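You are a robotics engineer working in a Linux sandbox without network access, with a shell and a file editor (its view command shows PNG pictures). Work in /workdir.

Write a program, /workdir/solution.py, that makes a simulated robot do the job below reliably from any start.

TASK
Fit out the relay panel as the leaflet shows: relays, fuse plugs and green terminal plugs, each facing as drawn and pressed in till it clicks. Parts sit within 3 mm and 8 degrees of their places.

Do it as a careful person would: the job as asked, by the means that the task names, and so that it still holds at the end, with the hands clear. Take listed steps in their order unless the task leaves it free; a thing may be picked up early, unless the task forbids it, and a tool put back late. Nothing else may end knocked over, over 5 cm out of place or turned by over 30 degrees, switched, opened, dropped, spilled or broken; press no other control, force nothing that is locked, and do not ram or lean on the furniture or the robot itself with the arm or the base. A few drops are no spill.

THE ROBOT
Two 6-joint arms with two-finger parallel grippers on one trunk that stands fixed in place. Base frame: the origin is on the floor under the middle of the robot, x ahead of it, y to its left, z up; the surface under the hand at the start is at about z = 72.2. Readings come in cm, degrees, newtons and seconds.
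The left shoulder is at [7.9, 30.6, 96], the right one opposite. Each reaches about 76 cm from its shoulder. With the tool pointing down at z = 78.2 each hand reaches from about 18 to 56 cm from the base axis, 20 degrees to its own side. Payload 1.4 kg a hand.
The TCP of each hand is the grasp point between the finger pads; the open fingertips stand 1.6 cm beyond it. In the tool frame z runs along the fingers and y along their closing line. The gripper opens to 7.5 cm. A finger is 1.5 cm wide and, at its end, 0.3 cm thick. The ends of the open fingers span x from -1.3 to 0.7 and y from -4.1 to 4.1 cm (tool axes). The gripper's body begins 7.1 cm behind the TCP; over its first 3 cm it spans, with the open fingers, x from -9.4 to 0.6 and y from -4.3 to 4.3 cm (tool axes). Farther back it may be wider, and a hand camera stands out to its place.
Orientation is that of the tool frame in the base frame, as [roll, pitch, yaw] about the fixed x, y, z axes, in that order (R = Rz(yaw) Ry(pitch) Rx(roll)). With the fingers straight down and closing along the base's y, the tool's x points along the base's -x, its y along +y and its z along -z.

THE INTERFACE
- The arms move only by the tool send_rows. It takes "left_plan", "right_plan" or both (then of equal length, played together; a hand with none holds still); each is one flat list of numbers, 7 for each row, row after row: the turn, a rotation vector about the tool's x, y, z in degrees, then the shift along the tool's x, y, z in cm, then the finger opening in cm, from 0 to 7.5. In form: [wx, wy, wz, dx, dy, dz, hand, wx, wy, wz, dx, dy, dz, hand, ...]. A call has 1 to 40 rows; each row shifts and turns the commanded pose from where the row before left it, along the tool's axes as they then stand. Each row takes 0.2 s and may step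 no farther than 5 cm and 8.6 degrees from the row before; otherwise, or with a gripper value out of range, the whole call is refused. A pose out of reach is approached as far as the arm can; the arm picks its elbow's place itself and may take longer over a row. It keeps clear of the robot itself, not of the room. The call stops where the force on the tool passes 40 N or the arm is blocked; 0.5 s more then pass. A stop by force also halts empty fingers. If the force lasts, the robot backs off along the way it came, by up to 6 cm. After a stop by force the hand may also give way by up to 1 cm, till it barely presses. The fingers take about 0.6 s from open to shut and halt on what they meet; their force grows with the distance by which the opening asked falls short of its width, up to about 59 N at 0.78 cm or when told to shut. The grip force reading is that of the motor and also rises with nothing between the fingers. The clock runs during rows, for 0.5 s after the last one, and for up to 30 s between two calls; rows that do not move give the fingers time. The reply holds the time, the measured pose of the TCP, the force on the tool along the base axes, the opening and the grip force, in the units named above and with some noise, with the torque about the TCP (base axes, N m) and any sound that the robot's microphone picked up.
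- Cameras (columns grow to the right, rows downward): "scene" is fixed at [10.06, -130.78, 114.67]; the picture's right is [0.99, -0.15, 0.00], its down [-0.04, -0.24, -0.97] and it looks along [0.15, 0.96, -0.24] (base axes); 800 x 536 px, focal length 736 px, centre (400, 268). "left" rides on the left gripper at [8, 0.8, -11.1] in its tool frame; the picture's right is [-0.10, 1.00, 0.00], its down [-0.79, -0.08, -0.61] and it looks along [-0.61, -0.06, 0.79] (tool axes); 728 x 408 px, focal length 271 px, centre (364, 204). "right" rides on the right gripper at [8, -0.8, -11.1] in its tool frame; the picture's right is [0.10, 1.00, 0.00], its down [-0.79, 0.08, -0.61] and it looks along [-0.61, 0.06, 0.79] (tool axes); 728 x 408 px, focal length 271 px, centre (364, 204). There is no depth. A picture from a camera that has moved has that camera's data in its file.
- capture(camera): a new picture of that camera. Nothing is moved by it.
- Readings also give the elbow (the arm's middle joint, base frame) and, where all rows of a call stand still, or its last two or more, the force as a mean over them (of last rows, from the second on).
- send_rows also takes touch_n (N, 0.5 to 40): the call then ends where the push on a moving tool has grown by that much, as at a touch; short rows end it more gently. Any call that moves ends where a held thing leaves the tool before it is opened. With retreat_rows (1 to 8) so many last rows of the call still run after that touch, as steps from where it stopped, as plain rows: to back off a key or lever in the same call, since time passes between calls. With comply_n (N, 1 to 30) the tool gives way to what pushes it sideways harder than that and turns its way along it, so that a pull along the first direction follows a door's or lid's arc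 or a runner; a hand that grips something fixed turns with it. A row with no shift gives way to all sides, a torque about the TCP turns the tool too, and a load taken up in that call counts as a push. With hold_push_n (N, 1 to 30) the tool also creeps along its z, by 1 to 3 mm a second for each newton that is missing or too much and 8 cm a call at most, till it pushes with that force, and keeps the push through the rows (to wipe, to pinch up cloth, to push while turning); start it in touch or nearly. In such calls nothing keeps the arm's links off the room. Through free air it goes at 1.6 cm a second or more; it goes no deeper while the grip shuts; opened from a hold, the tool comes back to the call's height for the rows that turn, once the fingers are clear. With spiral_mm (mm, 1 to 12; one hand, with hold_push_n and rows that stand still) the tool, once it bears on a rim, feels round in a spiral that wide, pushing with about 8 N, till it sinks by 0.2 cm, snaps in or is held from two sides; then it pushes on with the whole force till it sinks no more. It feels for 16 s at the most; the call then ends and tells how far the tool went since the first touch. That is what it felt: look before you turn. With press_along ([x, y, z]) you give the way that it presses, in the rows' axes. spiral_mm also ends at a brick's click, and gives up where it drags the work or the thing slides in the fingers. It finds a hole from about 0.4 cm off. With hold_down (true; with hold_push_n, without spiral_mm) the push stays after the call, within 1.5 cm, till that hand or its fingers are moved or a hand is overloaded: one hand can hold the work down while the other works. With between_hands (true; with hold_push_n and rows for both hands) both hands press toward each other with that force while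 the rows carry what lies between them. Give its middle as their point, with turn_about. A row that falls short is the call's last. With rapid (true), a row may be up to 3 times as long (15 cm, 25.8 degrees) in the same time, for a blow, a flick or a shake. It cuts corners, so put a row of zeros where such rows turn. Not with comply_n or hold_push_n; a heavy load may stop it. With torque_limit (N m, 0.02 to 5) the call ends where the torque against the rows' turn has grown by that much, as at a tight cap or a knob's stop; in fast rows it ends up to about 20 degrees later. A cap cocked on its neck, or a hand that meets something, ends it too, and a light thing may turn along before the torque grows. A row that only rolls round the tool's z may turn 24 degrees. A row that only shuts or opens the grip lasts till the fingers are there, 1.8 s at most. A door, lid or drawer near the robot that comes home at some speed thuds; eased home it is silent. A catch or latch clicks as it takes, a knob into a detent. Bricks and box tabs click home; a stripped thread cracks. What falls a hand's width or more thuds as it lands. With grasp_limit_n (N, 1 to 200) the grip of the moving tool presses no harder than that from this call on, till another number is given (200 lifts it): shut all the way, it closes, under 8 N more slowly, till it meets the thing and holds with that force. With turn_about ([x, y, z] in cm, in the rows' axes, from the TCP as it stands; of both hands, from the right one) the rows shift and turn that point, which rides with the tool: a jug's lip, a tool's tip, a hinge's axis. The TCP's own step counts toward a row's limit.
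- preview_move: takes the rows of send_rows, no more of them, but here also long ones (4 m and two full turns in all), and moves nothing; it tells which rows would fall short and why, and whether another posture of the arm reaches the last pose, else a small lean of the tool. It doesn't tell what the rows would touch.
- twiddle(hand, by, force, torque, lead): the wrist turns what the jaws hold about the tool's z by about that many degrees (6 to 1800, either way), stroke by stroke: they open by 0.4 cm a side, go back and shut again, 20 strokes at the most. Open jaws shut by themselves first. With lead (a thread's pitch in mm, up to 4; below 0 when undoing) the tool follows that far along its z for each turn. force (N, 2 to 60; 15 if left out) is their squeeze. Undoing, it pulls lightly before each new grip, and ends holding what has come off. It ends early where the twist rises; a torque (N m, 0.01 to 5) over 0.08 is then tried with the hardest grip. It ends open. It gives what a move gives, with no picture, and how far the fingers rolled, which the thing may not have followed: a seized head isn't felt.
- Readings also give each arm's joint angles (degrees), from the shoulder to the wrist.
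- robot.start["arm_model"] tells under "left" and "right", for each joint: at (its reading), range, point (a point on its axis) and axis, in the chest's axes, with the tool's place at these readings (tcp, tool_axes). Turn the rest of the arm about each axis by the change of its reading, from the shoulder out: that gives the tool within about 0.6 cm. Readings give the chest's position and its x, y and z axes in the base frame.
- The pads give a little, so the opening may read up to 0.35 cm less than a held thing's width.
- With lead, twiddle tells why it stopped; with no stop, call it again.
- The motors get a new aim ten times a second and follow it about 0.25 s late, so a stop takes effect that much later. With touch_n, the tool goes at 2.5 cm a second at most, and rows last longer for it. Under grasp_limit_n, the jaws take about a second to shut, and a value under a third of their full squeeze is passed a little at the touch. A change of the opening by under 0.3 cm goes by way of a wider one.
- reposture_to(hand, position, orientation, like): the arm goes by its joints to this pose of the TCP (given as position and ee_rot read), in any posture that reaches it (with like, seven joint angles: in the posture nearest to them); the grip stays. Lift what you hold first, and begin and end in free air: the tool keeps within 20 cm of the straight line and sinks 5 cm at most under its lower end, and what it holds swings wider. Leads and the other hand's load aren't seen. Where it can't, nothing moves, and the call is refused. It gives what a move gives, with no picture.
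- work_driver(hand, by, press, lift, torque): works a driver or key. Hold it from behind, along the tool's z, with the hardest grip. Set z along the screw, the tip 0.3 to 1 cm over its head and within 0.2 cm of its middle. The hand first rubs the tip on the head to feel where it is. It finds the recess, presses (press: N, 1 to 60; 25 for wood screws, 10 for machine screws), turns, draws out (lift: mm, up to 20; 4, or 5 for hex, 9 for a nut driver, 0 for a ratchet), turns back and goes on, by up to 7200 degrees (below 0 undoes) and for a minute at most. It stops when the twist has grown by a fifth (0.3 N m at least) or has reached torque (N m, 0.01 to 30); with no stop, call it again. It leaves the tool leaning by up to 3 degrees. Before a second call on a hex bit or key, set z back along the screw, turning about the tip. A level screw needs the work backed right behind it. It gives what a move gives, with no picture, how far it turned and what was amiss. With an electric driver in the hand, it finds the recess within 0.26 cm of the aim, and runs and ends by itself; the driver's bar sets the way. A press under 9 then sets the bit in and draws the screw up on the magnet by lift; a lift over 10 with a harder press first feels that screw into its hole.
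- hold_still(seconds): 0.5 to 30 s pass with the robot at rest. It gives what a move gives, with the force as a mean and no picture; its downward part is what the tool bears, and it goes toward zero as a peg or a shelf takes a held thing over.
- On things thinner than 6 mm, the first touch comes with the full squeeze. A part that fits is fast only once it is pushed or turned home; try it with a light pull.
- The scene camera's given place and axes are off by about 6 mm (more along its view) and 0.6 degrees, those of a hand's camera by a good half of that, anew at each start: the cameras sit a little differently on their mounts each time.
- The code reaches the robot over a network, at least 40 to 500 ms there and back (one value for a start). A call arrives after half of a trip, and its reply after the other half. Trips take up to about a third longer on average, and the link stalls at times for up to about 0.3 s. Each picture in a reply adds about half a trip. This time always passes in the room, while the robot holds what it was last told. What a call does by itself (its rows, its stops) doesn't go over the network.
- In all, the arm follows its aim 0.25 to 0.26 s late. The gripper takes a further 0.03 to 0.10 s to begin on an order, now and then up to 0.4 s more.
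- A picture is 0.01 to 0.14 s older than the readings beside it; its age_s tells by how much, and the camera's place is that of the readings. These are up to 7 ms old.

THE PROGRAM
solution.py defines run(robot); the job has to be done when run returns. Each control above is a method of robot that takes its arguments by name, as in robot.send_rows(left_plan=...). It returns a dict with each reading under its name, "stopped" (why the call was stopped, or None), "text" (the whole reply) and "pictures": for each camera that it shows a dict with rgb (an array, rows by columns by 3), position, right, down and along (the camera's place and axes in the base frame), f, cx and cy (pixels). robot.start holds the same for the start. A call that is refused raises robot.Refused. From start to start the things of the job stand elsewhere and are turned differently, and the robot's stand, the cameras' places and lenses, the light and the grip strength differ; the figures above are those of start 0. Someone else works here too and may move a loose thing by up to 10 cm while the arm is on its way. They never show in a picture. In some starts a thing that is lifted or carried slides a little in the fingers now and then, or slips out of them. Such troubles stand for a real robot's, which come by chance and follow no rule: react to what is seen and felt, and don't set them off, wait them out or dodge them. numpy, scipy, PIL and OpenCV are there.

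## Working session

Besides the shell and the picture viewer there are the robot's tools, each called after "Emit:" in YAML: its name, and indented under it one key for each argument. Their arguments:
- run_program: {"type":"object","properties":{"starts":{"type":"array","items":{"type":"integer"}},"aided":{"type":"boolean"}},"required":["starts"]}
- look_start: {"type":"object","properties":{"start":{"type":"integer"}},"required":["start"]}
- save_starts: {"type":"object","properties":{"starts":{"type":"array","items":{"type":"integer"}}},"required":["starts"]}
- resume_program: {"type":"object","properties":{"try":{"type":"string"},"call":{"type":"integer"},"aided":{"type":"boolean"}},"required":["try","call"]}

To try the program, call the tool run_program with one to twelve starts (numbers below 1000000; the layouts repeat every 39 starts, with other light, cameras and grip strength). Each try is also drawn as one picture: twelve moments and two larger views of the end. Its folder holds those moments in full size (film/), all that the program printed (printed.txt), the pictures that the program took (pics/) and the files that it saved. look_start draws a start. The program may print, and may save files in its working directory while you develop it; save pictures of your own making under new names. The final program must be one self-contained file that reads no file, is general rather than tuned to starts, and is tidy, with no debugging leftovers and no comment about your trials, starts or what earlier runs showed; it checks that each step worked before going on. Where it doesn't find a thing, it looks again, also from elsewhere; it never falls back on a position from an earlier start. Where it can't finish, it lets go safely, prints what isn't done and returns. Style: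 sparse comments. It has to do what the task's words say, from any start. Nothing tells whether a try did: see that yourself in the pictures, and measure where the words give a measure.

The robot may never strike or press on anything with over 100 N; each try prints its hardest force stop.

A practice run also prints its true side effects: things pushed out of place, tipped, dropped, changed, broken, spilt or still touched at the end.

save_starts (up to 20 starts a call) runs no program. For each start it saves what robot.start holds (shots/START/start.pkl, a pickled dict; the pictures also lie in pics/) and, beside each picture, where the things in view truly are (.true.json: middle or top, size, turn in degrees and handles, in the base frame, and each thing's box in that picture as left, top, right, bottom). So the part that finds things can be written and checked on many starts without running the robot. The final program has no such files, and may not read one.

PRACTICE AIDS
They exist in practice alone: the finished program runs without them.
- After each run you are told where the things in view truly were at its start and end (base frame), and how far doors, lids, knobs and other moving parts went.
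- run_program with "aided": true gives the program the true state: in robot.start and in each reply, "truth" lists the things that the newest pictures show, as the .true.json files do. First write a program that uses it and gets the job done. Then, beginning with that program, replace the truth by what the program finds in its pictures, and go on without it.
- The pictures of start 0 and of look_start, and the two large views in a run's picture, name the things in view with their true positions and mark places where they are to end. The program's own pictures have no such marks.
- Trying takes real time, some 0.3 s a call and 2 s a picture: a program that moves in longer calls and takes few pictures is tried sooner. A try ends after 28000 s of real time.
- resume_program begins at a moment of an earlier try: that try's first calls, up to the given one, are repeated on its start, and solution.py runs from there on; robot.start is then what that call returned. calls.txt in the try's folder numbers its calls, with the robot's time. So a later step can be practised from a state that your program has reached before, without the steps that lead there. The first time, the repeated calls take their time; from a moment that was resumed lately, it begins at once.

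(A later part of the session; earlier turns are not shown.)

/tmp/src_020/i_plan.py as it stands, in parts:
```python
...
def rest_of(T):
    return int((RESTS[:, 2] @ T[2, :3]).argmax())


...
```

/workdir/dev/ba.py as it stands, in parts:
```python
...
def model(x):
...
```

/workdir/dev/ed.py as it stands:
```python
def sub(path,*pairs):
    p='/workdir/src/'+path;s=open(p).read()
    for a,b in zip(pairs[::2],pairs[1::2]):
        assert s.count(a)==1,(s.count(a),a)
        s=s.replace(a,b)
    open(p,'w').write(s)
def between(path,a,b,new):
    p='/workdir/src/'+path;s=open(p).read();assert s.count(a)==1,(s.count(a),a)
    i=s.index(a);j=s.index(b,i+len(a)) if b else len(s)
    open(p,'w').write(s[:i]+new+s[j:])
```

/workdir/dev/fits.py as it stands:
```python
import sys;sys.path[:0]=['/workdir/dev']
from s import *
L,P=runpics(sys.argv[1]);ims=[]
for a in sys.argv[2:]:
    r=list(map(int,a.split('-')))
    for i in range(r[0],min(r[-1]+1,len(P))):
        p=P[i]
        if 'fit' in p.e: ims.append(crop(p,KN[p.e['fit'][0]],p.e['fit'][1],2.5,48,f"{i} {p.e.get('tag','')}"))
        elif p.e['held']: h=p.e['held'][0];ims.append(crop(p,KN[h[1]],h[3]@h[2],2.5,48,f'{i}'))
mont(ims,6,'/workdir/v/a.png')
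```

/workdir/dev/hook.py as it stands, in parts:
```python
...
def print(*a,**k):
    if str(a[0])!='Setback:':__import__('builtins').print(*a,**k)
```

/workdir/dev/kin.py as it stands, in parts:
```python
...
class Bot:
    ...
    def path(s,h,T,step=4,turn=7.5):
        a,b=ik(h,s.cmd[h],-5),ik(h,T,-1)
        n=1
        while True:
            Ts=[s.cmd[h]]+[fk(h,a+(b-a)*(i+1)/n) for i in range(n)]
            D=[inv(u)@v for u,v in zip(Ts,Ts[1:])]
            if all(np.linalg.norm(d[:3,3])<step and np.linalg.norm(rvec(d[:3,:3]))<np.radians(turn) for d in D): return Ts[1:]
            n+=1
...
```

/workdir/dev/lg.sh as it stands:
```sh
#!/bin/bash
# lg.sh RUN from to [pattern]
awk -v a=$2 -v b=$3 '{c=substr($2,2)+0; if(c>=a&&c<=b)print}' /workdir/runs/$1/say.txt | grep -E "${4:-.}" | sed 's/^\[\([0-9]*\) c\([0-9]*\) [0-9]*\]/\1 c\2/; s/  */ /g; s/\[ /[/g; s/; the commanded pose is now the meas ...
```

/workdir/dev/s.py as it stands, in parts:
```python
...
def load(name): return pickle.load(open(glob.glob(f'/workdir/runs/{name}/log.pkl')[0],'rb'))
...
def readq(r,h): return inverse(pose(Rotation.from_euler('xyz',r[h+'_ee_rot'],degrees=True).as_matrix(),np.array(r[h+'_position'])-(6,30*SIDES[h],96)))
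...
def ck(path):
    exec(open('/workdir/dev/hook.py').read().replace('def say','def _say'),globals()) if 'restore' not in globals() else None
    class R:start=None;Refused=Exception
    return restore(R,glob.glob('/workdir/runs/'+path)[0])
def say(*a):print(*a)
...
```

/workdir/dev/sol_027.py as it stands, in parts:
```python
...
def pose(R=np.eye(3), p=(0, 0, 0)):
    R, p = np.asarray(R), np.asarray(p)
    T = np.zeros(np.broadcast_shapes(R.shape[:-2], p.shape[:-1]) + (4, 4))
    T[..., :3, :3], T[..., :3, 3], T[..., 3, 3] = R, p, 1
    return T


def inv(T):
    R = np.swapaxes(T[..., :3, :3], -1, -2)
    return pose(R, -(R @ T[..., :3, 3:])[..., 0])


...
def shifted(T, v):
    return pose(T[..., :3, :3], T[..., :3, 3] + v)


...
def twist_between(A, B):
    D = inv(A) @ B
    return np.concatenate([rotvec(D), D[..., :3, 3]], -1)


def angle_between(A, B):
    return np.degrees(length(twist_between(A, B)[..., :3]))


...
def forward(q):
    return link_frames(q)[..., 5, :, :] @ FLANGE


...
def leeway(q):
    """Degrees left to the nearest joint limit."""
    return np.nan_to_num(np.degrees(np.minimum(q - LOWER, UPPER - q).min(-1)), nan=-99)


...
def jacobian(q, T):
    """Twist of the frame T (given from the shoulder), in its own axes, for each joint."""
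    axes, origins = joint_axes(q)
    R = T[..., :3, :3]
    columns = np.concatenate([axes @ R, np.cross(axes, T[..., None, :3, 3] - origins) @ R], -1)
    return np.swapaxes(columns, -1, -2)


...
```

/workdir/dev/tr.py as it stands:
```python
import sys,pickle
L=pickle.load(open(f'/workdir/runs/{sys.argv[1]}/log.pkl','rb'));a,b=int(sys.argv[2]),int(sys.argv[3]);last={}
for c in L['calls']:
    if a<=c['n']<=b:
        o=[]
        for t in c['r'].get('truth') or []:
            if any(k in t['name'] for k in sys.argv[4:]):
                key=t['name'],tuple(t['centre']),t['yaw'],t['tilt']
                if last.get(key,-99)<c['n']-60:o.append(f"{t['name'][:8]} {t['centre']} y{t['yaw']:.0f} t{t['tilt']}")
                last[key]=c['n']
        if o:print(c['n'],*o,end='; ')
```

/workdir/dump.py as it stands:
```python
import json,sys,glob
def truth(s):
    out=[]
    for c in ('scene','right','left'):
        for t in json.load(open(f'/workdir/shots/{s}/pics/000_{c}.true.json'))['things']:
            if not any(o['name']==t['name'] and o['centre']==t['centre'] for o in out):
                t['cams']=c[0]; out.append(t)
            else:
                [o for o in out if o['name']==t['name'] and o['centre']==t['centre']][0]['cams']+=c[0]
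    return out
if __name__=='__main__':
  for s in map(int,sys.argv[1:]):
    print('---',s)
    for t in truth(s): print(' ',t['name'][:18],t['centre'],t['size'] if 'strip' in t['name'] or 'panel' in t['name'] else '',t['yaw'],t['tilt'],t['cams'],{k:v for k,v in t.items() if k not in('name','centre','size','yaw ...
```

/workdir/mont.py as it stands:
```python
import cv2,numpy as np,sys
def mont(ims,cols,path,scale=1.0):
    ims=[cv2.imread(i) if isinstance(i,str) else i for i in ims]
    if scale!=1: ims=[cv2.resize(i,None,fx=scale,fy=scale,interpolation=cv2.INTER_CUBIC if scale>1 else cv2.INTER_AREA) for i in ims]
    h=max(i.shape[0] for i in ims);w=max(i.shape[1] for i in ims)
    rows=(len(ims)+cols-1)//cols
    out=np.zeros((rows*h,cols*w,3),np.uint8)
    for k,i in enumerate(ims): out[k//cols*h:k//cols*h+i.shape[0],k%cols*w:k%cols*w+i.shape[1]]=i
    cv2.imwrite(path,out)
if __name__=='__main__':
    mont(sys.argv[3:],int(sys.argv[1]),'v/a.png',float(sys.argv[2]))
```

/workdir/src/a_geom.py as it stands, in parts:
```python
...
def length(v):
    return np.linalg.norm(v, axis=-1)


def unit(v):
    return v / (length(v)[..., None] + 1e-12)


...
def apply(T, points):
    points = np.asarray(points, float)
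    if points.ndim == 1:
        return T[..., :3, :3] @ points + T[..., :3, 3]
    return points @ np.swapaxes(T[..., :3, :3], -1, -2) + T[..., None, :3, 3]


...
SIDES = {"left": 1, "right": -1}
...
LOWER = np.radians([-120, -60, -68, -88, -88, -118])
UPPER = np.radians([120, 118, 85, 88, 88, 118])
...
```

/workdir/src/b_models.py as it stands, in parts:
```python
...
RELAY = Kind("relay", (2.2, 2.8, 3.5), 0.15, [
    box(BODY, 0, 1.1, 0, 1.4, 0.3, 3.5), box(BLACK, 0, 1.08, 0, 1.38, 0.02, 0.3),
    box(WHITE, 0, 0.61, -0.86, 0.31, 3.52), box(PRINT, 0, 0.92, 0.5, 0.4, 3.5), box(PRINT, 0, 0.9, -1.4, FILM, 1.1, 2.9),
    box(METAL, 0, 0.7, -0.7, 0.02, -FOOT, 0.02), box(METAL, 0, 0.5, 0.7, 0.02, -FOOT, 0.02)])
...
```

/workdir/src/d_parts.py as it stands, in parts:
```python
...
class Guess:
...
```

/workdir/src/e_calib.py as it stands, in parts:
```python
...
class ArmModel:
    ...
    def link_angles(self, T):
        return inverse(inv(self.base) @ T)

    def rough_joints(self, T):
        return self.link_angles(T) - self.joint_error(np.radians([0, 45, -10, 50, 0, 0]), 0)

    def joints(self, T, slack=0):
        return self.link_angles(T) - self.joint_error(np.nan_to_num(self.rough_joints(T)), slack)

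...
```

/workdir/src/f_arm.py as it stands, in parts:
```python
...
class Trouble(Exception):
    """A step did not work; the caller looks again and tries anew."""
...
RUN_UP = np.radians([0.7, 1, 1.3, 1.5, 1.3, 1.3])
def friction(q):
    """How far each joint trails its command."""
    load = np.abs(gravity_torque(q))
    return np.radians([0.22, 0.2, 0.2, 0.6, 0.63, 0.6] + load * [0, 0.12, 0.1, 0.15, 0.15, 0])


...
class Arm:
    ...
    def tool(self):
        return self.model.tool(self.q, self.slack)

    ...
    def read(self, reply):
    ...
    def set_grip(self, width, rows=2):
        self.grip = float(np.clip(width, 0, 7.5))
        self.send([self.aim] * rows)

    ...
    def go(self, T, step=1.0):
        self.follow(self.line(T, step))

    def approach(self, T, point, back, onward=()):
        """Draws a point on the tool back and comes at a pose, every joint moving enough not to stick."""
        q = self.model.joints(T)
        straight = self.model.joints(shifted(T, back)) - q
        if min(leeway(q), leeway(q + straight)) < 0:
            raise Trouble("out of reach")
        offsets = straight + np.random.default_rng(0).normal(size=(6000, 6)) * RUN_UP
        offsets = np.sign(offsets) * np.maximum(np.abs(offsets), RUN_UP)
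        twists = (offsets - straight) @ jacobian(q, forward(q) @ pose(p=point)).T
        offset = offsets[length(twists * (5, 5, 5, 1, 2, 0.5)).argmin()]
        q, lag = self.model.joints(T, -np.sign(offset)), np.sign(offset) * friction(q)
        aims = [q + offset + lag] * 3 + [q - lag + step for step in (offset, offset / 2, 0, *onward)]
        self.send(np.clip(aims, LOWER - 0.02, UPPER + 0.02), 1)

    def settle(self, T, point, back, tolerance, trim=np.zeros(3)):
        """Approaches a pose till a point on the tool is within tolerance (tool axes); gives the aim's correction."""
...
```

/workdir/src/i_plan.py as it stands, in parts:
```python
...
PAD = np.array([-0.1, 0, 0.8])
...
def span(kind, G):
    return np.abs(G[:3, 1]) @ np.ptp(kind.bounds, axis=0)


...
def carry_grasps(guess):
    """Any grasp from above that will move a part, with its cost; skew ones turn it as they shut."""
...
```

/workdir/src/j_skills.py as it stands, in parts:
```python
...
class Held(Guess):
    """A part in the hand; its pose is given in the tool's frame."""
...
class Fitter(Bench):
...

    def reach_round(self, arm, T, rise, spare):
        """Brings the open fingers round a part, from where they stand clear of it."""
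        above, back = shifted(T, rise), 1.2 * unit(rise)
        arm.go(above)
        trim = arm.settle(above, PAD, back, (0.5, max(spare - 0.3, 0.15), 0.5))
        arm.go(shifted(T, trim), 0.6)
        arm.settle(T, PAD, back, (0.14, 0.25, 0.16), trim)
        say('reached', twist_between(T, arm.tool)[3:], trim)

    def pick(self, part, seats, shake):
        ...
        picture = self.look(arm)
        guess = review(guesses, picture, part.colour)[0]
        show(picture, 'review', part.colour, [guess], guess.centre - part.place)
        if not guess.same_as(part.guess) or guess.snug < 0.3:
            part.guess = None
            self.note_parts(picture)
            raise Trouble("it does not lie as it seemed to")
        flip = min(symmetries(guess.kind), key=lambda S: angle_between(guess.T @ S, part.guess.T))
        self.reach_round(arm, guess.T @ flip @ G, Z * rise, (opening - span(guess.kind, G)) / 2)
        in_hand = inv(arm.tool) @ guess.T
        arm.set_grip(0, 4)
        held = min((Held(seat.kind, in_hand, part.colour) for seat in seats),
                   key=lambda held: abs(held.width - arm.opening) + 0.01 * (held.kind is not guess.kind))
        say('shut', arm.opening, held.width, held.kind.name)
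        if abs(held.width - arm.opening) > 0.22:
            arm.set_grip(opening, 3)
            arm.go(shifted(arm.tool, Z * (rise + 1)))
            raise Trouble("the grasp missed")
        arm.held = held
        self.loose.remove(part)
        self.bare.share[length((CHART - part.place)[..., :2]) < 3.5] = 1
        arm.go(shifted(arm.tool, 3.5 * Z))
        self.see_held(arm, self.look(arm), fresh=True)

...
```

```bash
cd /workdir && export OPENBLAS_NUM_THREADS=1; W=130 dev/lg.sh 027_start53 172 196; python3 dev/tr.py 027_start53 170 196 blue | tr ';' '\n' | cut -c1-60; python3 dev/fits.py 027_start53 55-72; cat src/i_plan.py
```

```text
59 c173 SEATED K3
59 c173 ck pick
60 c175 examine blue [('relay', 0, 1.6), ('relay', 5, 3.9)] snug 0.84 [69.63 49. 75.27]
61 c177 examine blue [('relay', 0, 3.1), ('relay', 5, 5.6)] snug 0.86 [69.72 49.17 75.35]
61 c177 pick left 11.187897152370095 [-0.95 -0.31 -0. ] [-0.24 0.73 -0.64] 5.168931211881063
62 c179 review blue snug 0.84 [0.56 0.02 0.14]
62 c187 reached [1.56 -0.42 1.01] [0. 0. 0.]
62 c188 shut 0.0 2.1000000000031753 relay
62 c190 TROUBLE the grasp missed pick:1956
62 c190 ck pick
63 c192 examine blue [('relay', 0, 1.7), ('relay', 5, 4.5)] snug 0.81 [74.65 49.19 75.47]
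64 c194 examine blue [('relay', 0, 4.5), ('relay', 5, 6.9)] snug 0.71 [74.29 49.26 75.43]
64 c194 TROUBLE no way to grasp it pick:1932
64 c194 ck pick
65 c196 examine blue [('relay', 0, 2.4), ('relay', 0, 3.5)] snug 0.82 [74.38 49.22 75.43]
170 blue rel [66.5, 51.7, 75.1] y-116 t0 blue rel [42.9, 11.
 186 blue rel [67.9, 51.6, 75.1] y-123 t0
 187 blue rel [69.8, 51.8, 75.1] y-128 t0
 188 blue rel [71.3, 51.9, 75.1] y-132 t0
 
# ---------------------------------------------------------------- choosing grasps

PAD = np.array([-0.1, 0, 0.8])
FINGER_END = np.array([[-0.55, 0, 1.6], [0.6, 0, 1.6], [-2, 0, 0]])
TILTS = (0, -12, 12, -22, 22, -31, 31, -38, -44, -50)
# How far down the body the fingers reach to plug a part in, and how far up those that hand it over.
HEAD_FLOOR = {RELAY: 1.1, FUSE: 0.7, **dict.fromkeys(PLUGS.values(), 0.65)}
TAIL_CEILING = {RELAY: 1.9, FUSE: 1.3, **dict.fromkeys(PLUGS.values(), 0.75)}
NEVER = 1000.0
STAND_OFF = pose(p=7 * Z)


def grasp_pose(closing, up, tilt, over, floor):
    """The tool in a part's frame: pads over a point, finger ends at a level; a negative tilt lowers the camera."""
    approach = turn(closing, tilt) @ -up
    R = np.c_[np.cross(closing, approach), closing, approach]
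    p = over - R @ PAD
    return pose(R, p + up * (floor - p @ up - (FINGER_END @ R.T @ up).min()))


def span(kind, G):
    return np.abs(G[:3, 1]) @ np.ptp(kind.bounds, axis=0)


def tilt_cost(degrees):
    return (degrees / 30) ** 2


def head_grasps(kind, floor, closings=(X, -X, Y, -Y)):
    return [grasp_pose(closing, Z, tilt, kind.centre, floor) for closing in closings for tilt in TILTS]


def tail_top(kind, G):
    """How far toward the head the fingers of a grasp cover a part."""
    points = apply(G, FINGER[FINGER[:, 2] > -1, :3] * (1, 0, 1))
    return points[(np.abs(points[:, :2]) < kind.size[:2] / 2 + 0.6).all(1), 2].max(initial=0)


def tail_grasps(kind, up):
    """Grasps from above, with their costs, that leave the head of a lying part free for the other hand."""
    if up[2] < -0.5:
        return [(grasp_pose(closing, up, 0, kind.centre, -TAIL_CEILING[kind]), 0) for closing in (X, -X, Y, -Y)]
    floor = max(0.28 - np.abs(up) @ kind.size / 2, -0.8)
    grasps = [(grasp_pose(np.cross(Z, up), up, tilt, kind.centre, floor), 2 * tilt_cost(tilt)) for tilt in (0, -12, 12, -22)]
    return [(shifted(G, Z * (TAIL_CEILING[kind] - tail_top(kind, G))), cost) for G, cost in grasps]


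def carry_grasps(guess):
    """Any grasp from above that will move a part, with its cost; skew ones turn it as they shut."""
    kind, up = guess.kind, guess.T[2, :3]
    levels = kind.corners[0] @ up
    floors = [max(levels.min() + 0.28, levels.max() - 2.4), levels.mean() - 0.1]
    grasps = []
    for axis, sign in product(np.eye(3), (1, -1)):
        slope = abs(axis @ up)
        if slope < 0.55:
            over = kind.bounds.mean(0) if axis[2] else kind.centre
            for skew, tilt, (rank, floor) in product((0, 18, -18, 34, -34), TILTS + (37, 42, 47), enumerate(floors)):
                closing = turn(up, skew) @ unit(axis - up * (axis @ up)) * sign
                cost = tilt_cost(tilt) + abs(skew) / 6 + 2 * axis[2] + 1.5 * rank + 8 * slope
                grasps.append((grasp_pose(closing, up, tilt, over, floor), cost))
    return grasps


def withdrawn(G):
    return shifted(G @ pose(p=-4.5 * Z), -2.5 * Z)


def strain(arm, *poses):
    """The cost of being near a joint limit or at full stretch at any of these tool poses."""
    q = arm.model.rough_joints(np.array(poses))
    room = np.minimum(leeway(q), 4.5 * spare_reach(arm.model.link_angles(np.array(poses))) - 2).min(0)
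    return np.where(room > 2.5, 3 * np.maximum(1 - room / 22, 0) ** 2, NEVER)


class Planner:
    """Finds the cheapest way for a part to one of some seats: straight, by the other hand, or by the table."""

    def __init__(self, bench, kind, seats, part=None):
        self.bench, self.kind, self.part = bench, kind, part
        self.obstacles = bench.obstacles(without=part)
        self.goals = [(seat, seat.T @ flip) for seat in seats if seat.kind is kind for flip in symmetries(kind)]
        self.finishes, self.stages = {}, {}

    def crowding(self, arm, T, G, rise, spare=(2.2, 1.5, 1.0, 0.6)):
        """The cost of what is near the hand as it comes down to a pose, and the best opening for it."""
        best = NEVER, 0
        for extra in spare:
            opening = span(self.kind, G) + extra
            gap = min(clearance(arm, shifted(T, Z * h), opening, self.obstacles) for h in (0, rise / 2, rise))
            if gap > -0.12:
                hemmed = max(2 - stand_gap(arm, shifted(T, Z * rise), hand_balls(arm, opening)), 0)
                best = min(best, (12 * max(0.18 - gap, 0) + 2.5 * max(1.5 - extra, 0) + hemmed ** 2, opening))
            if gap > 0.18 or gap < -1:
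                break
        return best

    def finish(self, arm, G):
        """Plugging in with this grasp: cost, seat, and the part's pose in the panel's frame."""
        key = arm.name, G.round(3).tobytes()
        if key not in self.finishes:
            options = [(NEVER, None, None)]
            tilt = np.degrees(np.arccos(np.clip(-G[2, 2], -1, 1)))
            if tilt < 58 and apply(G, FINGER_END)[:, 2].min() > 0.1:
                for seat, goal in self.goals:
                    T = self.bench.calibration.panel @ goal @ G
                    cost = strain(arm, shifted(T, -0.7 * Z), shifted(T, 4 * Z)) + 1.5 * tilt_cost(tilt)
                    if cost < NEVER:
                        options.append((cost + self.crowding(arm, T, G, 3, (1.5, 1.0, 0.6))[0], seat, goal))
            self.finishes[key] = min(options, key=lambda option: option[0])
        return self.finishes[key]

    def takeovers(self, giver, G):
        """The grasps with which the other hand can take the part from this one and plug it in, cheapest first."""
        kind, taker = self.kind, self.bench.other(giver)
        theirs = moved(G, hand_balls(giver, span(kind, G) + 1))
        options = []
        for closing in (X, -X, Y, -Y):
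            crossed = abs(closing @ G[:3, 1]) < 0.5
            floor = tail_top(kind, G) - (np.clip(span(kind, G) - 1.85, -0.12, 0.6) if crossed else -0.25)
            floor = max(floor, HEAD_FLOOR[kind])
            if kind.size[2] - floor > 0.55 and abs(G[2, 1]) < 0.5:
                for H in head_grasps(kind, floor, [closing]):
                    wrists = length(apply(G - H, (-4.4, 0, -20)))
                    options.append((self.finish(taker, H)[0] + (2 if crossed else 3) + 0.2 * max(20 - wrists, 0), H))
        for cost, H in sorted(options, key=lambda option: option[0]):
            if cost < NEVER:
                ours = moved(H, hand_balls(taker, span(kind, H) + 1.6))
                if min(gap_between(a[a[:, 3] > 0.15], b) for a, b in ((ours, theirs), (theirs, ours))) > 0.3:
                    yield cost, H

    def takeover_cost(self, giver, G):
        return next(self.takeovers(giver, G), (NEVER,))[0]

    def meeting(self, giver, G, H):
        """A pose of the part in the air where both hands can hold it, low over bare mat if possible; or None."""
        taker, random = self.bench.other(giver), self.bench.random
        places = random.uniform((24, -18, TABLE + 8), (48, 18, TABLE + 24), (60000, 3))
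        P = pose(Rotation.from_quat(random.normal(size=(len(places), 4))).as_matrix(), places)
        P = P[strain(giver, P @ G) < 1.2]
        cost = strain(giver, P @ G, P @ withdrawn(G)) + strain(taker, P @ H, P @ STAND_OFF @ H)
        P, cost = P[cost < 3], cost[cost < 3]
        places, heights = P[:, :3, 3], P[:, 2, 3:] - TABLE - 0.5
        sights = unit(places - apply(P @ H, taker.mount[:3, 3]))
        for spots, weight in ((places - Z * heights, 0.25), (places + sights * heights / np.maximum(-sights[:, 2:], 0.2), 0.15)):
            cost -= weight * self.obstacles.distances(spots)[1:].min(0).clip(0, 6)
        cost += 0.1 * heights[:, 0] + 0.3 * np.maximum(29 - places[:, 0], 0) + 1.5 * sights[:, 2]
        for T in P[np.argsort(cost)][:1200]:
            hands = (giver, T @ G, T @ withdrawn(G)), (taker, T @ H, T @ STAND_OFF @ H)
            if all(self.has_room(*a, *b[:2]) for a, b in (hands, hands[::-1])):
                if all(self.can_leave(a[0], a[2], *b[:2]) for a, b in (hands, hands[::-1])):
                    return T
        return None

    def has_room(self, arm, near, far, other, theirs):
        body = np.vstack([link_balls(other, theirs), moved(theirs, hand_balls(other, 4.5))])
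        return all(gap_between(link_balls(arm, T), body) > 3 and clearance(arm, T, 4.5, self.obstacles) > 2.2 for T in (near, far))

    def can_leave(self, arm, T, other, theirs):
        obstacles = Obstacles(self.obstacles.items + arm_boxes(other.imagined(theirs, 3)))
        return find_way(arm.imagined(T, 4.5), arm.rest, obstacles, 1.8, (0, 2, 3))

    def routes(self, rest):
        """Arms, grasps and costs that bring a part from this way of resting to its seat without putting it down."""
        routes = []
        for arm in self.bench.arms:
            if rest == 0:
                routes += [(arm, G, self.finish(arm, G)[0]) for G in head_grasps(self.kind, HEAD_FLOOR[self.kind])]
            else:
                routes += [(arm, G, cost + self.takeover_cost(arm, G)) for G, cost in tail_grasps(self.kind, RESTS[rest, 2])]
        return [route for route in routes if route[2] < NEVER]

    def stage(self, rest):
        """Poses on free mat, what it costs to go on from each, and by which route."""
        if rest not in self.stages:
            spots, room = self.bench.free_spots(self.part)
            yaws = np.arange(0, 360, 15)
            places = np.repeat(spots, len(yaws), 0)
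            P = resting(self.kind, np.tile(turn(Z, yaws) @ RESTS[rest], (len(spots), 1, 1)), places)
            routes = self.routes(rest)
            costs = np.array([cost + strain(arm, P @ G) for arm, G, cost in routes] + [14 + 0.3 * length(places[:, :2] - (30, 0))])
            cramped = np.repeat(0.5 * np.maximum(6.5 - room, 0), len(yaws))
            self.stages[rest] = P, costs.min(0) + cramped, [(routes + [None])[k] for k in costs.argmin(0)]
        return self.stages[rest]

    def put_down(self, arm, G, T, drop=0.8):
        """The cheapest pose on the table for a part that is now at T, held with this grasp."""
        best = NEVER, None
        for rest in np.flatnonzero((RESTS[:, 2] @ G[:3, 2] < -0.55) & (np.abs(RESTS[:, 2] @ G[:3, 1]) < 0.6)):
            P, onward, routes = self.stage(rest)
            effort = 3 + 3 * (rest != rest_of(T)) + 12 * (rest == 0 and self.kind is not RELAY)
            costs = effort + onward + strain(arm, P @ G) + 0.02 * length(P[:, :3, 3] - T[:3, 3])
            for k in np.argsort(costs + self.bench.random.uniform(0, 0.4, len(costs)))[:200:4]:
                steps = [(arm, G)] + ([routes[k][:2]] if routes[k] else [])
                if costs[k] < best[0] and all(self.lift_needed(a, P[k] @ S, S) < drop for a, S in steps):
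                    best = costs[k], shifted(P[k], Z * self.lift_needed(arm, P[k] @ G, G))
                    break
        return best

    def lift_needed(self, arm, T, G):
        opening = span(self.kind, G) + 2
        lift = max(0.1 - clearance(arm, T, opening, self.obstacles), 0)
        return lift if lift == 0 or clearance(arm, shifted(T, Z * lift), opening, self.obstacles) > 0.05 else NEVER

    def pick(self, guess, shake=0.0):
        """The cheapest way to pick the part up: cost, arm, grasp and opening."""
        best = NEVER, None, None, 0
        rest, arms = rest_of(guess.T), self.bench.arms
        direct = self.routes(rest) if RESTS[rest, 2] @ guess.T[2, :3] > 0.9 else []
        carrying = [(arm, G, cost) for G, cost in carry_grasps(guess) for arm in arms]
        for options in (direct, carrying):
            least = 0 if options is direct else 3 + min([route[2] for route in direct], default=0)
            if least >= best[0]:
                break
            costs = [cost + strain(arm, guess.T @ G, shifted(guess.T @ G, 3.5 * Z)) + shake * self.bench.random.random()
                     for arm, G, cost in options]
            for k in np.argsort(costs):
                arm, G, _ = options[k]
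                if costs[k] + least >= best[0]:
                    break
                cost, opening = self.crowding(arm, guess.T @ G, G, 3.5)
                cost += costs[k]
                if options is carrying and cost + least < best[0]:
                    least = 3 + self.stage(rest)[1].min(initial=NEVER)
                    cost += self.put_down(arm, G, guess.T)[0]
                if cost < best[0]:
                    best = cost, arm, G, opening
        return best
```

View /workdir/v/a.png

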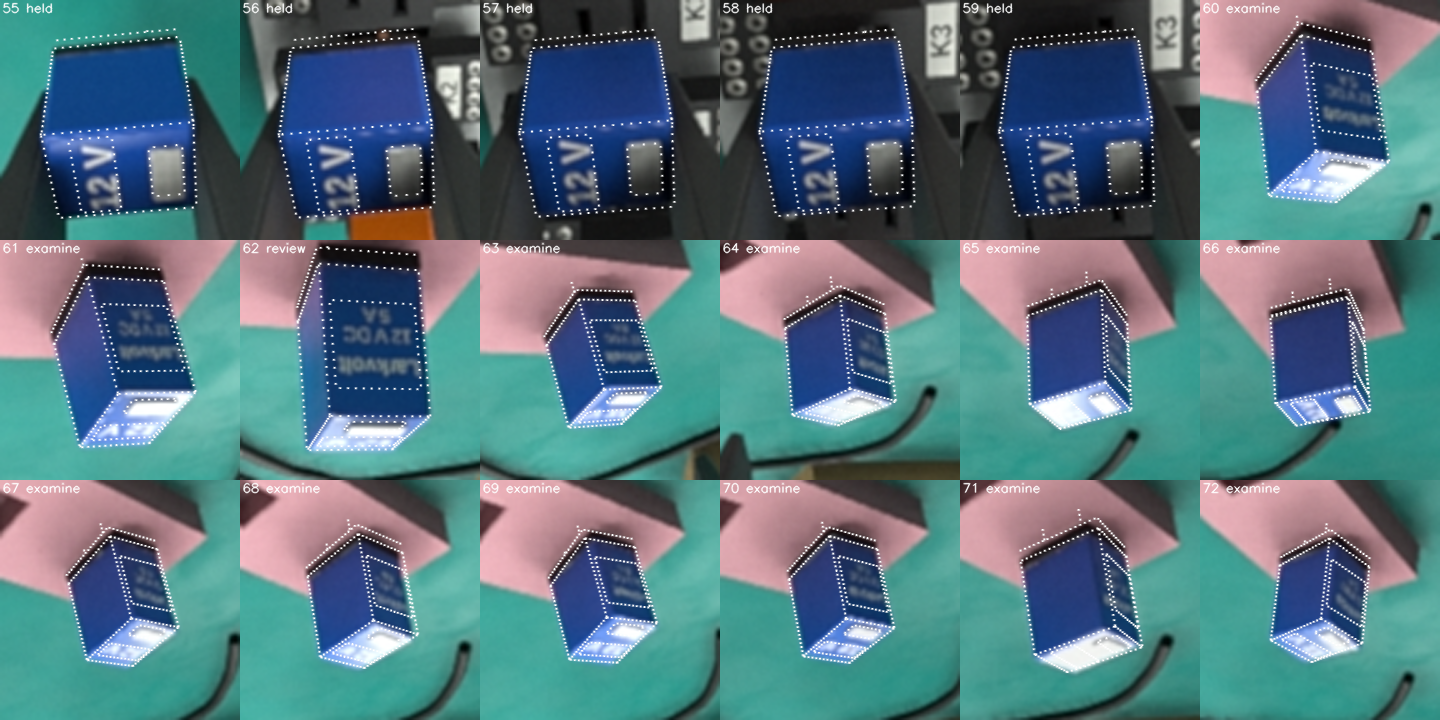

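```bash
cd /workdir && export OPENBLAS_NUM_THREADS=1; cat > /tmp/a.py <<'E'
exec(open('/workdir/dev/s.py').read())
L=load('027_start53');np.set_printoptions(precision=1)
for c in L['calls'][177:189]:
    r=c['r']
    if 'left_position' in r:print(c['n'],r['left_position'],np.degrees(readq(r,'left')),np.degrees(c['aim']['left']-readq(r,'left')),r['left_force'],r['stopped'], 'reach' in r['text'])
print(np.degrees(LOWER),np.degrees(UPPER))
E
python3 /tmp/a.py; sed -n '/^def leeway/,/^def gravity/p' src/a_geom.py; sed -n 1,56p src/e_calib.py
```

```text
178 [66.75, 51.88, 79.39] [ 24.8  73.4 -50.4  25.6 -23.8  16.4] [-0.3  1.8  0.3 -0.2 -0.7  0.5] [2.1, 0.9, 2.2] None False
180 [67.21, 51.35, 78.3] [ 24.4  77.  -55.3  27.6 -24.7  16.8] [-0.4  2.  -0.8  0.1 -0.6  0.8] [1.6, 0.4, 1.9] None False
181 [67.63, 51.68, 75.76] [ 24.4  80.  -55.   23.  -24.5  17.4] [-0.4  2.  -0.5 -0.4  0.5  0.2] [-0.1, -0.3, 3.1] None False
182 [66.81, 51.07, 74.37] [ 24.1  79.1 -50.7  21.2 -24.3  17.2] [ 0.3  2.  -0.4 -0.6 -0.9 -0.9] [-2.5, -0.8, 2.6] None False
183 [67.3, 51.27, 75.11] [ 24.1  81.9 -58.5  26.6 -24.2  17.1] [ 0.3  2.1 -1.1 -0.5 -1.  -0.8] [-2.1, -0.9, 2.9] None False
184 [67.21, 51.23, 75.08] [ 24.2  82.7 -60.3  28.1 -24.4  16.8] [ 0.2  1.9 -1.  -0.9 -0.8 -0.5] [-6.9, -3.1, 2.8] None False
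185 [68.89, 51.97, 79.24] [ 24.1  80.6 -63.3  28.2 -23.9  16.8] [-0.3  1.7 -1.9  1.4  0.2  0.7] [-5.7, -2.7, 0.3] None False
186 [68.71, 52.28, 78.01] [ 25.1  75.5 -47.3  13.3 -26.9  16.5] [-0.6  6.   1.   2.   1.7  1. ] [-19.3, -7.1, 15.7] None False
187 [67.22, 50.99, 73.37] [ 24.4  76.3 -39.    6.5 -26.2  16.8] [-0.1  4.3  0.2  0.7  1.1 -0.6] [-15.6, -6.0, 11.6] None False
188 [68.05, 51.14, 73.66] [ 24.4  76.8 -39.    3.  -26.7  16.2] [-0.1  3.8  0.2  4.1  1.6  0. ] [-6.8, -3.4, 7.2] None False
189 [68.15, 51.68, 73.78] [ 24.6  76.8 -38.9   2.3 -25.8  16.3] [-0.3  3.8  0.1  4.9  0.7 -0.1] [-4.5, -1.6, 7.3] None False
[-120.  -60.  -68.  -88.  -88. -118.] [120. 118.  85.  88.  88. 118.]
def leeway(q):
    """Degrees left to the nearest joint limit."""
    return np.nan_to_num(np.degrees(np.minimum(q - LOWER, UPPER - q).min(-1)), nan=-99)


def spare_reach(q):
    return np.nan_to_num(51.6 * (1 - np.cos((q[..., 2] + np.arctan2(24.5, 6)) / 2)))


def joint_axes(q):
    F = link_frames(q)
    return (F[..., :3, :3] @ AXES[..., None])[..., 0], F[..., :3, 3]


def gravity_torque(q):
# ---------------------------------------------------------------- what the readings really mean

class ArmModel:
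    """Turns motor readings into the true tool pose and back."""

    # Per joint: offset, sag under load, slack taken up by load, slack taken up by motion; then the shoulder's twist.
    SPREAD = np.r_[np.radians([2.5, 1.3, 1.3, 2.8, 2.2, 2.2, 0.01, 0.06, 0.08, 0.15, 0.15, 0.01,
                               0.01, 0.01, 0.01, 0.3, 0.2, 0.01, 0.12, 0.05, 0.05, 0.1, 0.2, 0.2,
                               0.3, 1.0, 0.01]), 0.5, 0.5, 0.5]

    def __init__(self, shoulder):
        self.shoulder = np.asarray(shoulder, float)
        self.errors = np.zeros(len(self.SPREAD))

    @staticmethod
    def causes(q, slack):
        load = gravity_torque(q)
        return np.stack([np.ones_like(q), load, np.tanh(load / 0.3), slack * np.ones_like(q)], -2)

    def joint_error(self, q, slack):
        return (self.causes(q, slack) * self.errors[:24].reshape(4, 6)).sum(-2)

    @property
    def base(self):
        return nudged(pose(p=self.shoulder), self.errors[24:])

    def tool(self, q, slack=0):
        return self.base @ forward(q + self.joint_error(q, slack))

    def link_angles(self, T):
        return inverse(inv(self.base) @ T)

    def rough_joints(self, T):
        return self.link_angles(T) - self.joint_error(np.radians([0, 45, -10, 50, 0, 0]), 0)

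    def joints(self, T, slack=0):
        return self.link_angles(T) - self.joint_error(np.nan_to_num(self.rough_joints(T)), slack)

    def sensitivity(self, q, slack, mount):
        """Twist of the camera for each error, and the covariance of what no error explains."""
        links = q + self.joint_error(q, slack)
        camera = forward(links) @ mount
        J, R = jacobian(links, camera), camera[..., :3, :3]
        by_joint = (J[..., None, :] * self.causes(q, slack)[..., None, :, :]).reshape(q.shape[:-1] + (6, 24))
        by_base = np.block([[R, np.cross(np.eye(3), camera[..., None, :3, 3]) @ R], [0 * R, R]])
        wobble = J * np.radians([0.1, 0.06, 0.06, 0.12, 0.15, 0.15])
        noise = wobble @ np.swapaxes(wobble, -1, -2) + np.linalg.inv(stiffness(0.1, 0.04))
        return np.concatenate([by_joint, np.swapaxes(by_base, -1, -2)], -1), noise


class Calibration:
    """The errors of both arms and the places where the panel has stood, from all views of the panel."""

    def __init__(self, models):
        self.models, self.views = models, [[] for _ in models]
        self.places, self.covariance = np.zeros((0, 3)), None
```

```bash
cd /workdir && export OPENBLAS_NUM_THREADS=1; cat > /tmp/a.py <<'E'
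exec(open('/workdir/dev/s.py').read())
np.set_printoptions(precision=1)
def coarse(r,h):
    a=r[h+'_joint angles'];s=SIDES[h];return np.array([-s * a[0], a[1], a[3] - 90, a[4], s * (a[5] - 90), -s * a[6]])
L=load('027_start53')
for c in L['calls'][180:186]:
    r=c['r']
    if 'left_position' in r:print(c['n'],r['left_ee_rot'],coarse(r,'left')-np.degrees(readq(r,'left')))
for run in sorted(glob.glob('runs/02[147]_*')):
    L=load(run[5:])
    for c in L['calls']:
        r=c['r']
        for h in c['hands']:
            d=coarse(r,h)-np.degrees(readq(r,h))
            if not abs(d).max()<.8:print(run,c['n'],coarse(r,h),d)
E
python3 /tmp/a.py | head -30
```

```text
181 [-172.1, 47.0, -179.1] [ 0.   0.   0.  -0.1  0.  -0.1]
182 [-171.2, 45.4, -178.4] [-0.  -0.1 -0.1  0.1 -0.   0. ]
183 [-171.0, 45.0, -178.2] [-0.  -0.1  0.3 -0.2 -0.  -0. ]
184 [-170.2, 44.5, -177.5] [ 0.  -0.1  0.3 -0.2 -0.1 -0. ]
185 [-173.4, 48.9, -179.6] [ 0.   0.2 -0.3  0.3 -0.1  0. ]
186 [-172.7, 53.4, -180.0] [ 0.  -0.   0.1  0.   0.   0. ]
```

```bash
cd /workdir && export OPENBLAS_NUM_THREADS=1; cat > /tmp/a.py <<'E'
exec(open('/workdir/dev/s.py').read())
job,part,seats=ck('027_start53/ck190.pkl');np.set_printoptions(precision=1)
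m=job.arms[0].model;L=load('027_start53')
print(np.degrees(m.errors[:24]).reshape(4,6)[:2],L['pics'][62]['fit'][1][:3,3])
for c in L['calls'][179:188]:
    r=c['r'];q=readq(r,'left');T=m.tool(q);print(c['n'],T[:3,3],np.degrees(m.joints(T)-q),np.degrees(m.link_angles(T)),np.degrees(m.rough_joints(T)-q))
E
python3 /tmp/a.py; sed -n '/^def inverse/,/^def leeway/p' src/a_geom.py
```

```text
[[-2.8  0.6 -0.5 -4.5  1.3  4.5]
 [ 0.   0.   0.1 -0.   0.   0. ]] [70.3 49.2 73.7]
180 [69.4 49.3 79.2] [ 0.  0.  0. -0.  0. -0.] [ 21.6  77.8 -55.5  23.2 -23.3  21.3] [ 0.   0.1  0.1  0.1  0.1 -0. ]
181 [69.8 49.6 76.8] [-0.  0.  0. -0.  0. -0.] [ 21.6  80.8 -55.2  18.6 -23.1  21.9] [-0.   0.1  0.1  0.1  0.1 -0. ]
182 [69.  49.  75.3] [ 0.  0.  0. -0.  0. -0.] [ 21.4  79.9 -50.9  16.9 -22.8  21.7] [ 0.   0.1  0.1  0.1  0.1 -0. ]
183 [69.5 49.2 76. ] [ 0.  0.  0.  0.  0. -0.] [ 21.3  82.7 -58.7  22.2 -22.8  21.6] [ 0.   0.1  0.1  0.1  0.1 -0. ]
184 [69.4 49.1 76. ] [ 0.  0.  0.  0.  0. -0.] [ 21.4  83.5 -60.5  23.7 -23.   21.3] [ 0.   0.1  0.1  0.1  0.1 -0. ]
185 [71.1 49.8 80.3] [ 0.  0.  0. -0. -0.  0.] [ 21.3  81.5 -63.5  23.9 -22.5  21.3] [0.  0.1 0.1 0.1 0.1 0. ]
186 [70.8 50.1 79.1] [ 0.  0.  0. -0. -0. -0.] [ 22.3  76.4 -47.5   8.9 -25.5  21. ] [ 0.   0.1  0.1  0.1  0.1 -0. ]
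187 [69.3 48.8 74.5] [ 0.  0.  0. -0. -0. -0.] [ 21.6  77.1 -39.3   2.1 -24.8  21.3] [ 0.   0.1  0.1  0.1  0.1 -0. ]
188 [70.1 48.9 74.8] [ 0.  0.  0. -0. -0. -0.] [ 21.6  77.6 -39.2  -1.4 -25.3  20.7] [ 0.   0.1  0.1  0.1  0.1 -0. ]
def inverse(T):
    """Joint angles for tool poses given from the shoulder; NaN beyond reach."""
    R = T[..., :3, :3]
    w = T[..., :3, 3] - 4.4 * R[..., 0] - 16.625 * R[..., 2]
    q1 = np.arctan2(w[..., 1], w[..., 0])
    c, s = np.cos(q1)[..., None], np.sin(q1)[..., None]
    ahead, across = c * R[..., 0, :] + s * R[..., 1, :], c * R[..., 1, :] - s * R[..., 0, :]
    q5 = np.arcsin(across[..., 2].clip(-1, 1))
    q6 = np.arctan2(across[..., 0], across[..., 1])
    pitch = np.arctan2(-R[..., 2, 2], ahead[..., 2])
    a = np.hypot(w[..., 0], w[..., 1]) - 2 - 7.4 * np.cos(pitch)
    b = w[..., 2] + 7.4 * np.sin(pitch)
    upper, fore = 26.4, np.hypot(24.5, 6)
    with np.errstate(invalid="ignore"):
        bend = np.arccos((a * a + b * b - upper ** 2 - fore ** 2) / (2 * upper * fore))
    q2 = np.arctan2(a, b) - np.arctan2(fore * np.sin(bend), upper + fore * np.cos(bend))
    q3 = bend - np.arctan2(24.5, 6)
    return np.stack([q1, q2, q3, pitch - q2 - q3, q5, q6], -1)


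def leeway(q):
```

```bash
cd /workdir && export OPENBLAS_NUM_THREADS=1; cat > /tmp/a.py <<'E'
exec(open('/workdir/dev/s.py').read())
job,part,seats=ck('027_start53/ck190.pkl');np.set_printoptions(precision=1)
arm=job.arms[0];m=arm.model;L=load('027_start53');P=L['pics'][62]['fit'][1]
Gs=[G for G,c in carry_grasps(Guess(RELAY,P)) if length(G[:3,1]-[-.95,-.31,0])<.03 and length(G[:3,2]-[-0.24,0.73,-0.64])<.03]
print([(P@G)[:3,3] for G in Gs])
for c in L['calls'][179:188]:
    r=c['r'];q=readq(r,'left');T=m.tool(q);a=c['aim']['left'];print(c['n'],r['clock'],apply(T,PAD)-apply(P@Gs[0],PAD),np.degrees(a),np.degrees(friction(q)))
E
python3 /tmp/a.py
```

```text
[array([69.6, 49.3, 76.3]), array([69.6, 49.3, 77. ])]
180 358.8 [-0.2 -0.   2.9] [ 24.   79.  -56.1  27.6 -25.3  17.6] [0.2 1.9 0.8 0.8 0.7 0.6]
181 360.8 [0.2 0.2 0.4] [ 24.   82.  -55.6  22.6 -24.   17.6] [0.2 1.9 0.8 0.8 0.7 0.6]
182 363.4 [-0.6 -0.3 -1. ] [ 24.4  81.  -51.1  20.6 -25.2  16.3] [0.2 1.9 0.8 0.8 0.7 0.6]
183 366.0 [-0.1 -0.1 -0.3] [ 24.4  84.  -59.6  26.1 -25.2  16.3] [0.2 1.9 0.8 0.8 0.7 0.6]
184 368.6 [-0.2 -0.2 -0.4] [ 24.4  84.6 -61.3  27.2 -25.2  16.3] [0.2 1.9 0.8 0.7 0.7 0.6]
185 371.0 [1.5 0.5 4. ] [ 23.8  82.4 -65.2  29.6 -23.7  17.5] [0.2 1.9 0.8 0.8 0.7 0.6]
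186 373.4 [1.3 0.8 2.9] [ 24.5  81.5 -46.3  15.3 -25.2  17.5] [0.2 1.9 0.8 0.8 0.7 0.6]
187 375.6 [-0.2 -0.5 -1.8] [ 24.3  80.6 -38.8   7.1 -25.1  16.2] [0.2 1.9 0.8 0.8 0.7 0.6]
188 377.5 [ 0.6 -0.4 -1.4] [ 24.3  80.6 -38.8   7.1 -25.1  16.2] [0.2 1.9 0.8 0.8 0.7 0.6]
```

```bash
cd /workdir && export OPENBLAS_NUM_THREADS=1; python3 - <<'E'
import sys;sys.path[:0]=['/workdir/dev']
from ed import *
between('f_arm.py','''        q = self.model.joints(T)
        straight =''','''        q, lag = self.model.joints(T, -np.sign(offset))''','''        q = self.model.joints(T)
        if leeway(q) < 0:
            raise Trouble("out of reach")
        weights = np.array([5, 5, 5, 1, 2, 0.5])
        J, wish = jacobian(q, forward(q) @ pose(p=point)) * weights[:, None], np.r_[0, 0, 0, back @ T[:3, :3]] * weights
        straight = np.linalg.solve(J.T @ J + np.eye(6), J.T @ wish)
        offsets = straight + np.random.default_rng(0).normal(size=(6000, 6)) * RUN_UP
        offsets = np.clip(np.sign(offsets) * np.maximum(np.abs(offsets), RUN_UP), LOWER - q, UPPER - q)
        offset = offsets[(length(offsets @ J.T - wish) + 0.5 * length(offsets)).argmin()]
''')
sub('i_plan.py','TILTS + (37, 42, 47)','TILTS + (37, 42, 47, -55)')
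sub('j_skills.py','''    def reach_round(self, arm, T, rise, spare):''','''    def reach_round(self, arm, T, rise, spare, play=0.15):''',
'''        arm.settle(T, PAD, back, (0.14, 0.25, 0.16), trim)
        say('reached', twist_between(T, arm.tool)[3:], trim)
''','''        arm.settle(T, PAD, back, (play, max(play, 0.25), play), trim)
        say('reached', twist_between(T, arm.tool)[3:], trim)
        if length(apply(arm.tool, PAD) - apply(T, PAD)) > 0.6 + play:
            raise Trouble("the fingers do not get round it")
''')
between('j_skills.py','''        self.reach_round(arm, guess.T @ flip''','''        arm.held = held
''','''        spare, play = (opening - span(guess.kind, G)) / 2, 0.3 if guess.kind is RELAY and rest_of(guess.T) == 0 else 0.15
        try:
            self.reach_round(arm, guess.T @ flip @ G, Z * rise, spare, play)
            in_hand = inv(arm.tool) @ guess.T
            arm.set_grip(0, 4)
            held = min((Held(seat.kind, in_hand, part.colour) for seat in seats),
                       key=lambda held: abs(held.width - arm.opening) + 0.01 * (held.kind is not guess.kind))
            say('shut', arm.opening, held.width, held.kind.name)
            if abs(held.width - arm.opening) > 0.22:
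                raise Trouble("the grasp missed")
        except Trouble:
            arm.set_grip(opening, 3)
            arm.go(shifted(arm.tool, Z * (rise + 1)))
            raise
''')
E
cat > /tmp/a.py <<'E'
exec(open('/workdir/dev/s.py').read())
job,part,seats=ck('027_start53/ck190.pkl');np.set_printoptions(precision=2)
arm=job.arms[0];m=arm.model
old={};exec(open('dev/sol_027.py').read().split('import pickle as _pk')[0],old)
def snd(aims,still):
    global A;A=np.array(aims)
arm.send=snd
for q in ([24,83,-61,27,-24,17],[24,76,-45,20,-24,17],[0,60,-20,40,0,30],[-20,45,0,45,10,-60],[-20,30,30,30,0,0],[10,20,60,40,0,90]):
    q=np.radians(q);T=m.tool(q)
    for f in (old['Arm'].approach,Arm.approach):
        try:f(arm,T,PAD,1.2*Z)
        except Exception as e:print(e);continue
        o=A[3]-A[5];print(np.degrees(o),apply(m.tool(q+o),PAD)-apply(T,PAD),round(angle_between(T,m.tool(q+o)),1))
E
python3 /tmp/a.py
```

```text
[-0.7  -1.   -1.3   2.6   2.28  1.3 ] [ 0.11 -0.03  1.25] 2.5
[ 0.71  1.   -3.66  2.07 -2.75 -1.3 ] [0.22 0.05 1.04] 2.8
[-0.72 -1.   -1.3   2.99  1.88  1.73] [ 0.08 -0.12  1.14] 2.6
[-0.7  -1.   -1.3   2.64  2.23  1.3 ] [0.17 0.01 1.2 ] 2.5
[ 0.7  -1.   -1.3   2.5  -1.66 -1.33] [0.04 0.03 1.22] 2.5
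[ 0.7  -1.   -1.3   2.48 -1.3  -1.33] [0.05 0.14 1.23] 2.3
[-0.7  -1.   -1.3   2.8   1.56 -1.3 ] [ 0.01 -0.09  1.2 ] 1.6
[ 0.7  -1.   -1.3   2.29 -1.3   1.3 ] [0.15 0.11 1.21] 1.4
[ 0.7  -1.4  -1.3   3.44 -1.39  1.3 ] [-0.03  0.06  1.18] 1.6
[ 0.7  -1.32 -1.3   3.08 -1.3   1.3 ] [0.1  0.04 1.12] 1.5
[ 1.27 -2.5  -1.3   4.71 -1.3   1.69] [ 0.03 -0.15  1.12] 2.2
[ 1.18 -2.39 -1.3   4.75 -1.3   1.59] [-0.02 -0.17  1.11] 2.2
```

```bash
cd /workdir && export OPENBLAS_NUM_THREADS=1; python3 - <<'E'
import sys;sys.path[:0]=['/workdir/dev']
from ed import *
sub('f_arm.py','''np.linalg.solve(J.T @ J + np.eye(6), J.T @ wish)''','''np.linalg.solve(J.T @ J + 4 * np.eye(6), J.T @ wish)''',
'''        offset = offsets[(length(offsets @ J.T - wish) + 0.5 * length(offsets)).argmin()]
''','''        wrong_way = np.maximum(-offsets * (unit(wish) @ J), 0)[:, 1:3].sum(1)
        offset = offsets[(length(offsets @ J.T - wish) + 0.5 * length(offsets) + 0.5 * wrong_way).argmin()]
''')
E
python3 /tmp/a.py | sed -n '2~2p'; cat dev/fk.sh; cat build.py; cat dev/sum.py
```

```text
[ 0.7  -1.   -1.3   2.56 -1.47 -1.3 ] [-0.22  0.26  1.5 ] 2.1
[-0.7  -1.   -1.3   2.31  2.22  1.3 ] [0.28 0.05 1.28] 2.5
[ 0.7  -1.   -1.3   2.49 -1.3  -1.3 ] [0.05 0.14 1.23] 2.3
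[ 0.7  -1.   -1.3   2.22 -1.3   1.3 ] [0.18 0.1  1.21] 1.4
[ 0.7  -1.32 -1.3   3.08 -1.3   1.3 ] [0.1  0.04 1.12] 1.5
[-0.99 -1.12  1.71 -1.5   1.3  -1.3 ] [-0.35  0.17  0.05] 2.0
#!/bin/bash
# fk.sh "layouts A" "layouts B"
cd /workdir; export OPENBLAS_NUM_THREADS=1; python3 build.py dev/hook.py >/dev/null
python3 dev/fake.py $1 > /tmp/a.txt 2>&1 & python3 dev/fake.py $2 > /tmp/b.txt 2>&1; wait
cat /tmp/a.txt /tmp/b.txt | grep -E "seated|Error" | cut -c1-230 | uniq | head -${3:-14}
import glob,sys
def source(extra=()):
    return '\n\n'.join(open(f).read().strip('\n')+'\n' for f in sorted(glob.glob('/workdir/src/*.py'))+list(extra))
if __name__=='__main__':
    s=source(sys.argv[1:]);compile(s,'solution.py','exec');open('/workdir/solution.py','w').write(s);print(s.count('\n'),'lines')
import sys,re,glob
for d in sorted(sum((glob.glob(f'/workdir/runs/{a}*/say.txt') for a in sys.argv[1:]),[])):
    out=[]
    for l in open(d):
        m=re.match(r'\[(\d+) c(\d+) (\d+)\] (.*)',l)
        if not m:continue
        t=m[4]
        if t.startswith('TROUBLE'):
            t=re.sub(r'stopped in row \d+ \(\w+ hand\): |; the comm.*? one','',t[8:]);w=re.split(r' (?=pick:|carry_on|survey|park)',t,maxsplit=1)
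            out.append(f'c{m[2]}:<{w[0][:26]}>')
        elif t.startswith('SEATED'):out.append(t.split()[1])
        elif t.startswith('PANEL'):out.append(f'c{m[2]}:MOVED')
        elif t.startswith('depth'):out.append('d%.1f'%float(t.split()[1]))
        elif t.startswith('put down'):out.append('pd')
    print(d.split('/')[-2][4:],f'cpu{m[3]}',' '.join(o for o,p in zip(out,['']+out) if ':' not in o or o.split(':')[1:]!=p.split(':')[1:])[:int(__import__('os').environ.get('W',900))])
```

```bash
cd /workdir && export OPENBLAS_NUM_THREADS=1; python3 - <<'E'
import sys;sys.path[:0]=['/workdir/dev']
from ed import *
sub('f_arm.py','''        wrong_way = np.maximum(-offsets * (unit(wish) @ J), 0)[:, 1:3].sum(1)
        offset = offsets[(length(offsets @ J.T - wish) + 0.5 * length(offsets) + 0.5 * wrong_way).argmin()]
''','''        dipping = offsets[:, 1] * (wish @ J[:, 1]) < 0
        offset = offsets[(length(offsets @ J.T - wish) + 0.5 * length(offsets) + 0.4 * dipping).argmin()]
''','[5, 5, 5, 1, 2, 0.5]','[5, 5, 5, 1, 2, 0.7]','4 * np.eye(6), J.T @ wish','2 * np.eye(6), J.T @ wish')
E
sed -i 's/for q in (\[24,83,-61,27,-24,17\],/for q in ([24,85,-66,27,-24,17],[24,83,-61,27,-24,17],/' /tmp/a.py; python3 /tmp/a.py | sed -n '2~2p'
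```

```text
[-0.7  -1.   -1.3   2.31  2.25  1.3 ] [ 0.18 -0.02  1.34] 2.5
[-0.7  -1.   -1.3   2.37  2.24  1.3 ] [ 0.18 -0.01  1.31] 2.5
[-0.7  -1.   -1.3   2.47  2.23  1.3 ] [0.23 0.03 1.24] 2.5
[ 0.7  -1.   -1.3   2.58 -1.3  -1.3 ] [0.01 0.14 1.23] 2.3
[ 0.7  -1.   -1.3   2.29 -1.3   1.3 ] [0.16 0.11 1.21] 1.4
[ 0.7  -1.56 -1.3   3.29 -1.3   1.3 ] [0.09 0.04 1.25] 1.5
[ 1.14 -2.36 -1.3   4.74 -1.3   1.53] [-0.02 -0.18  1.11] 2.2
```

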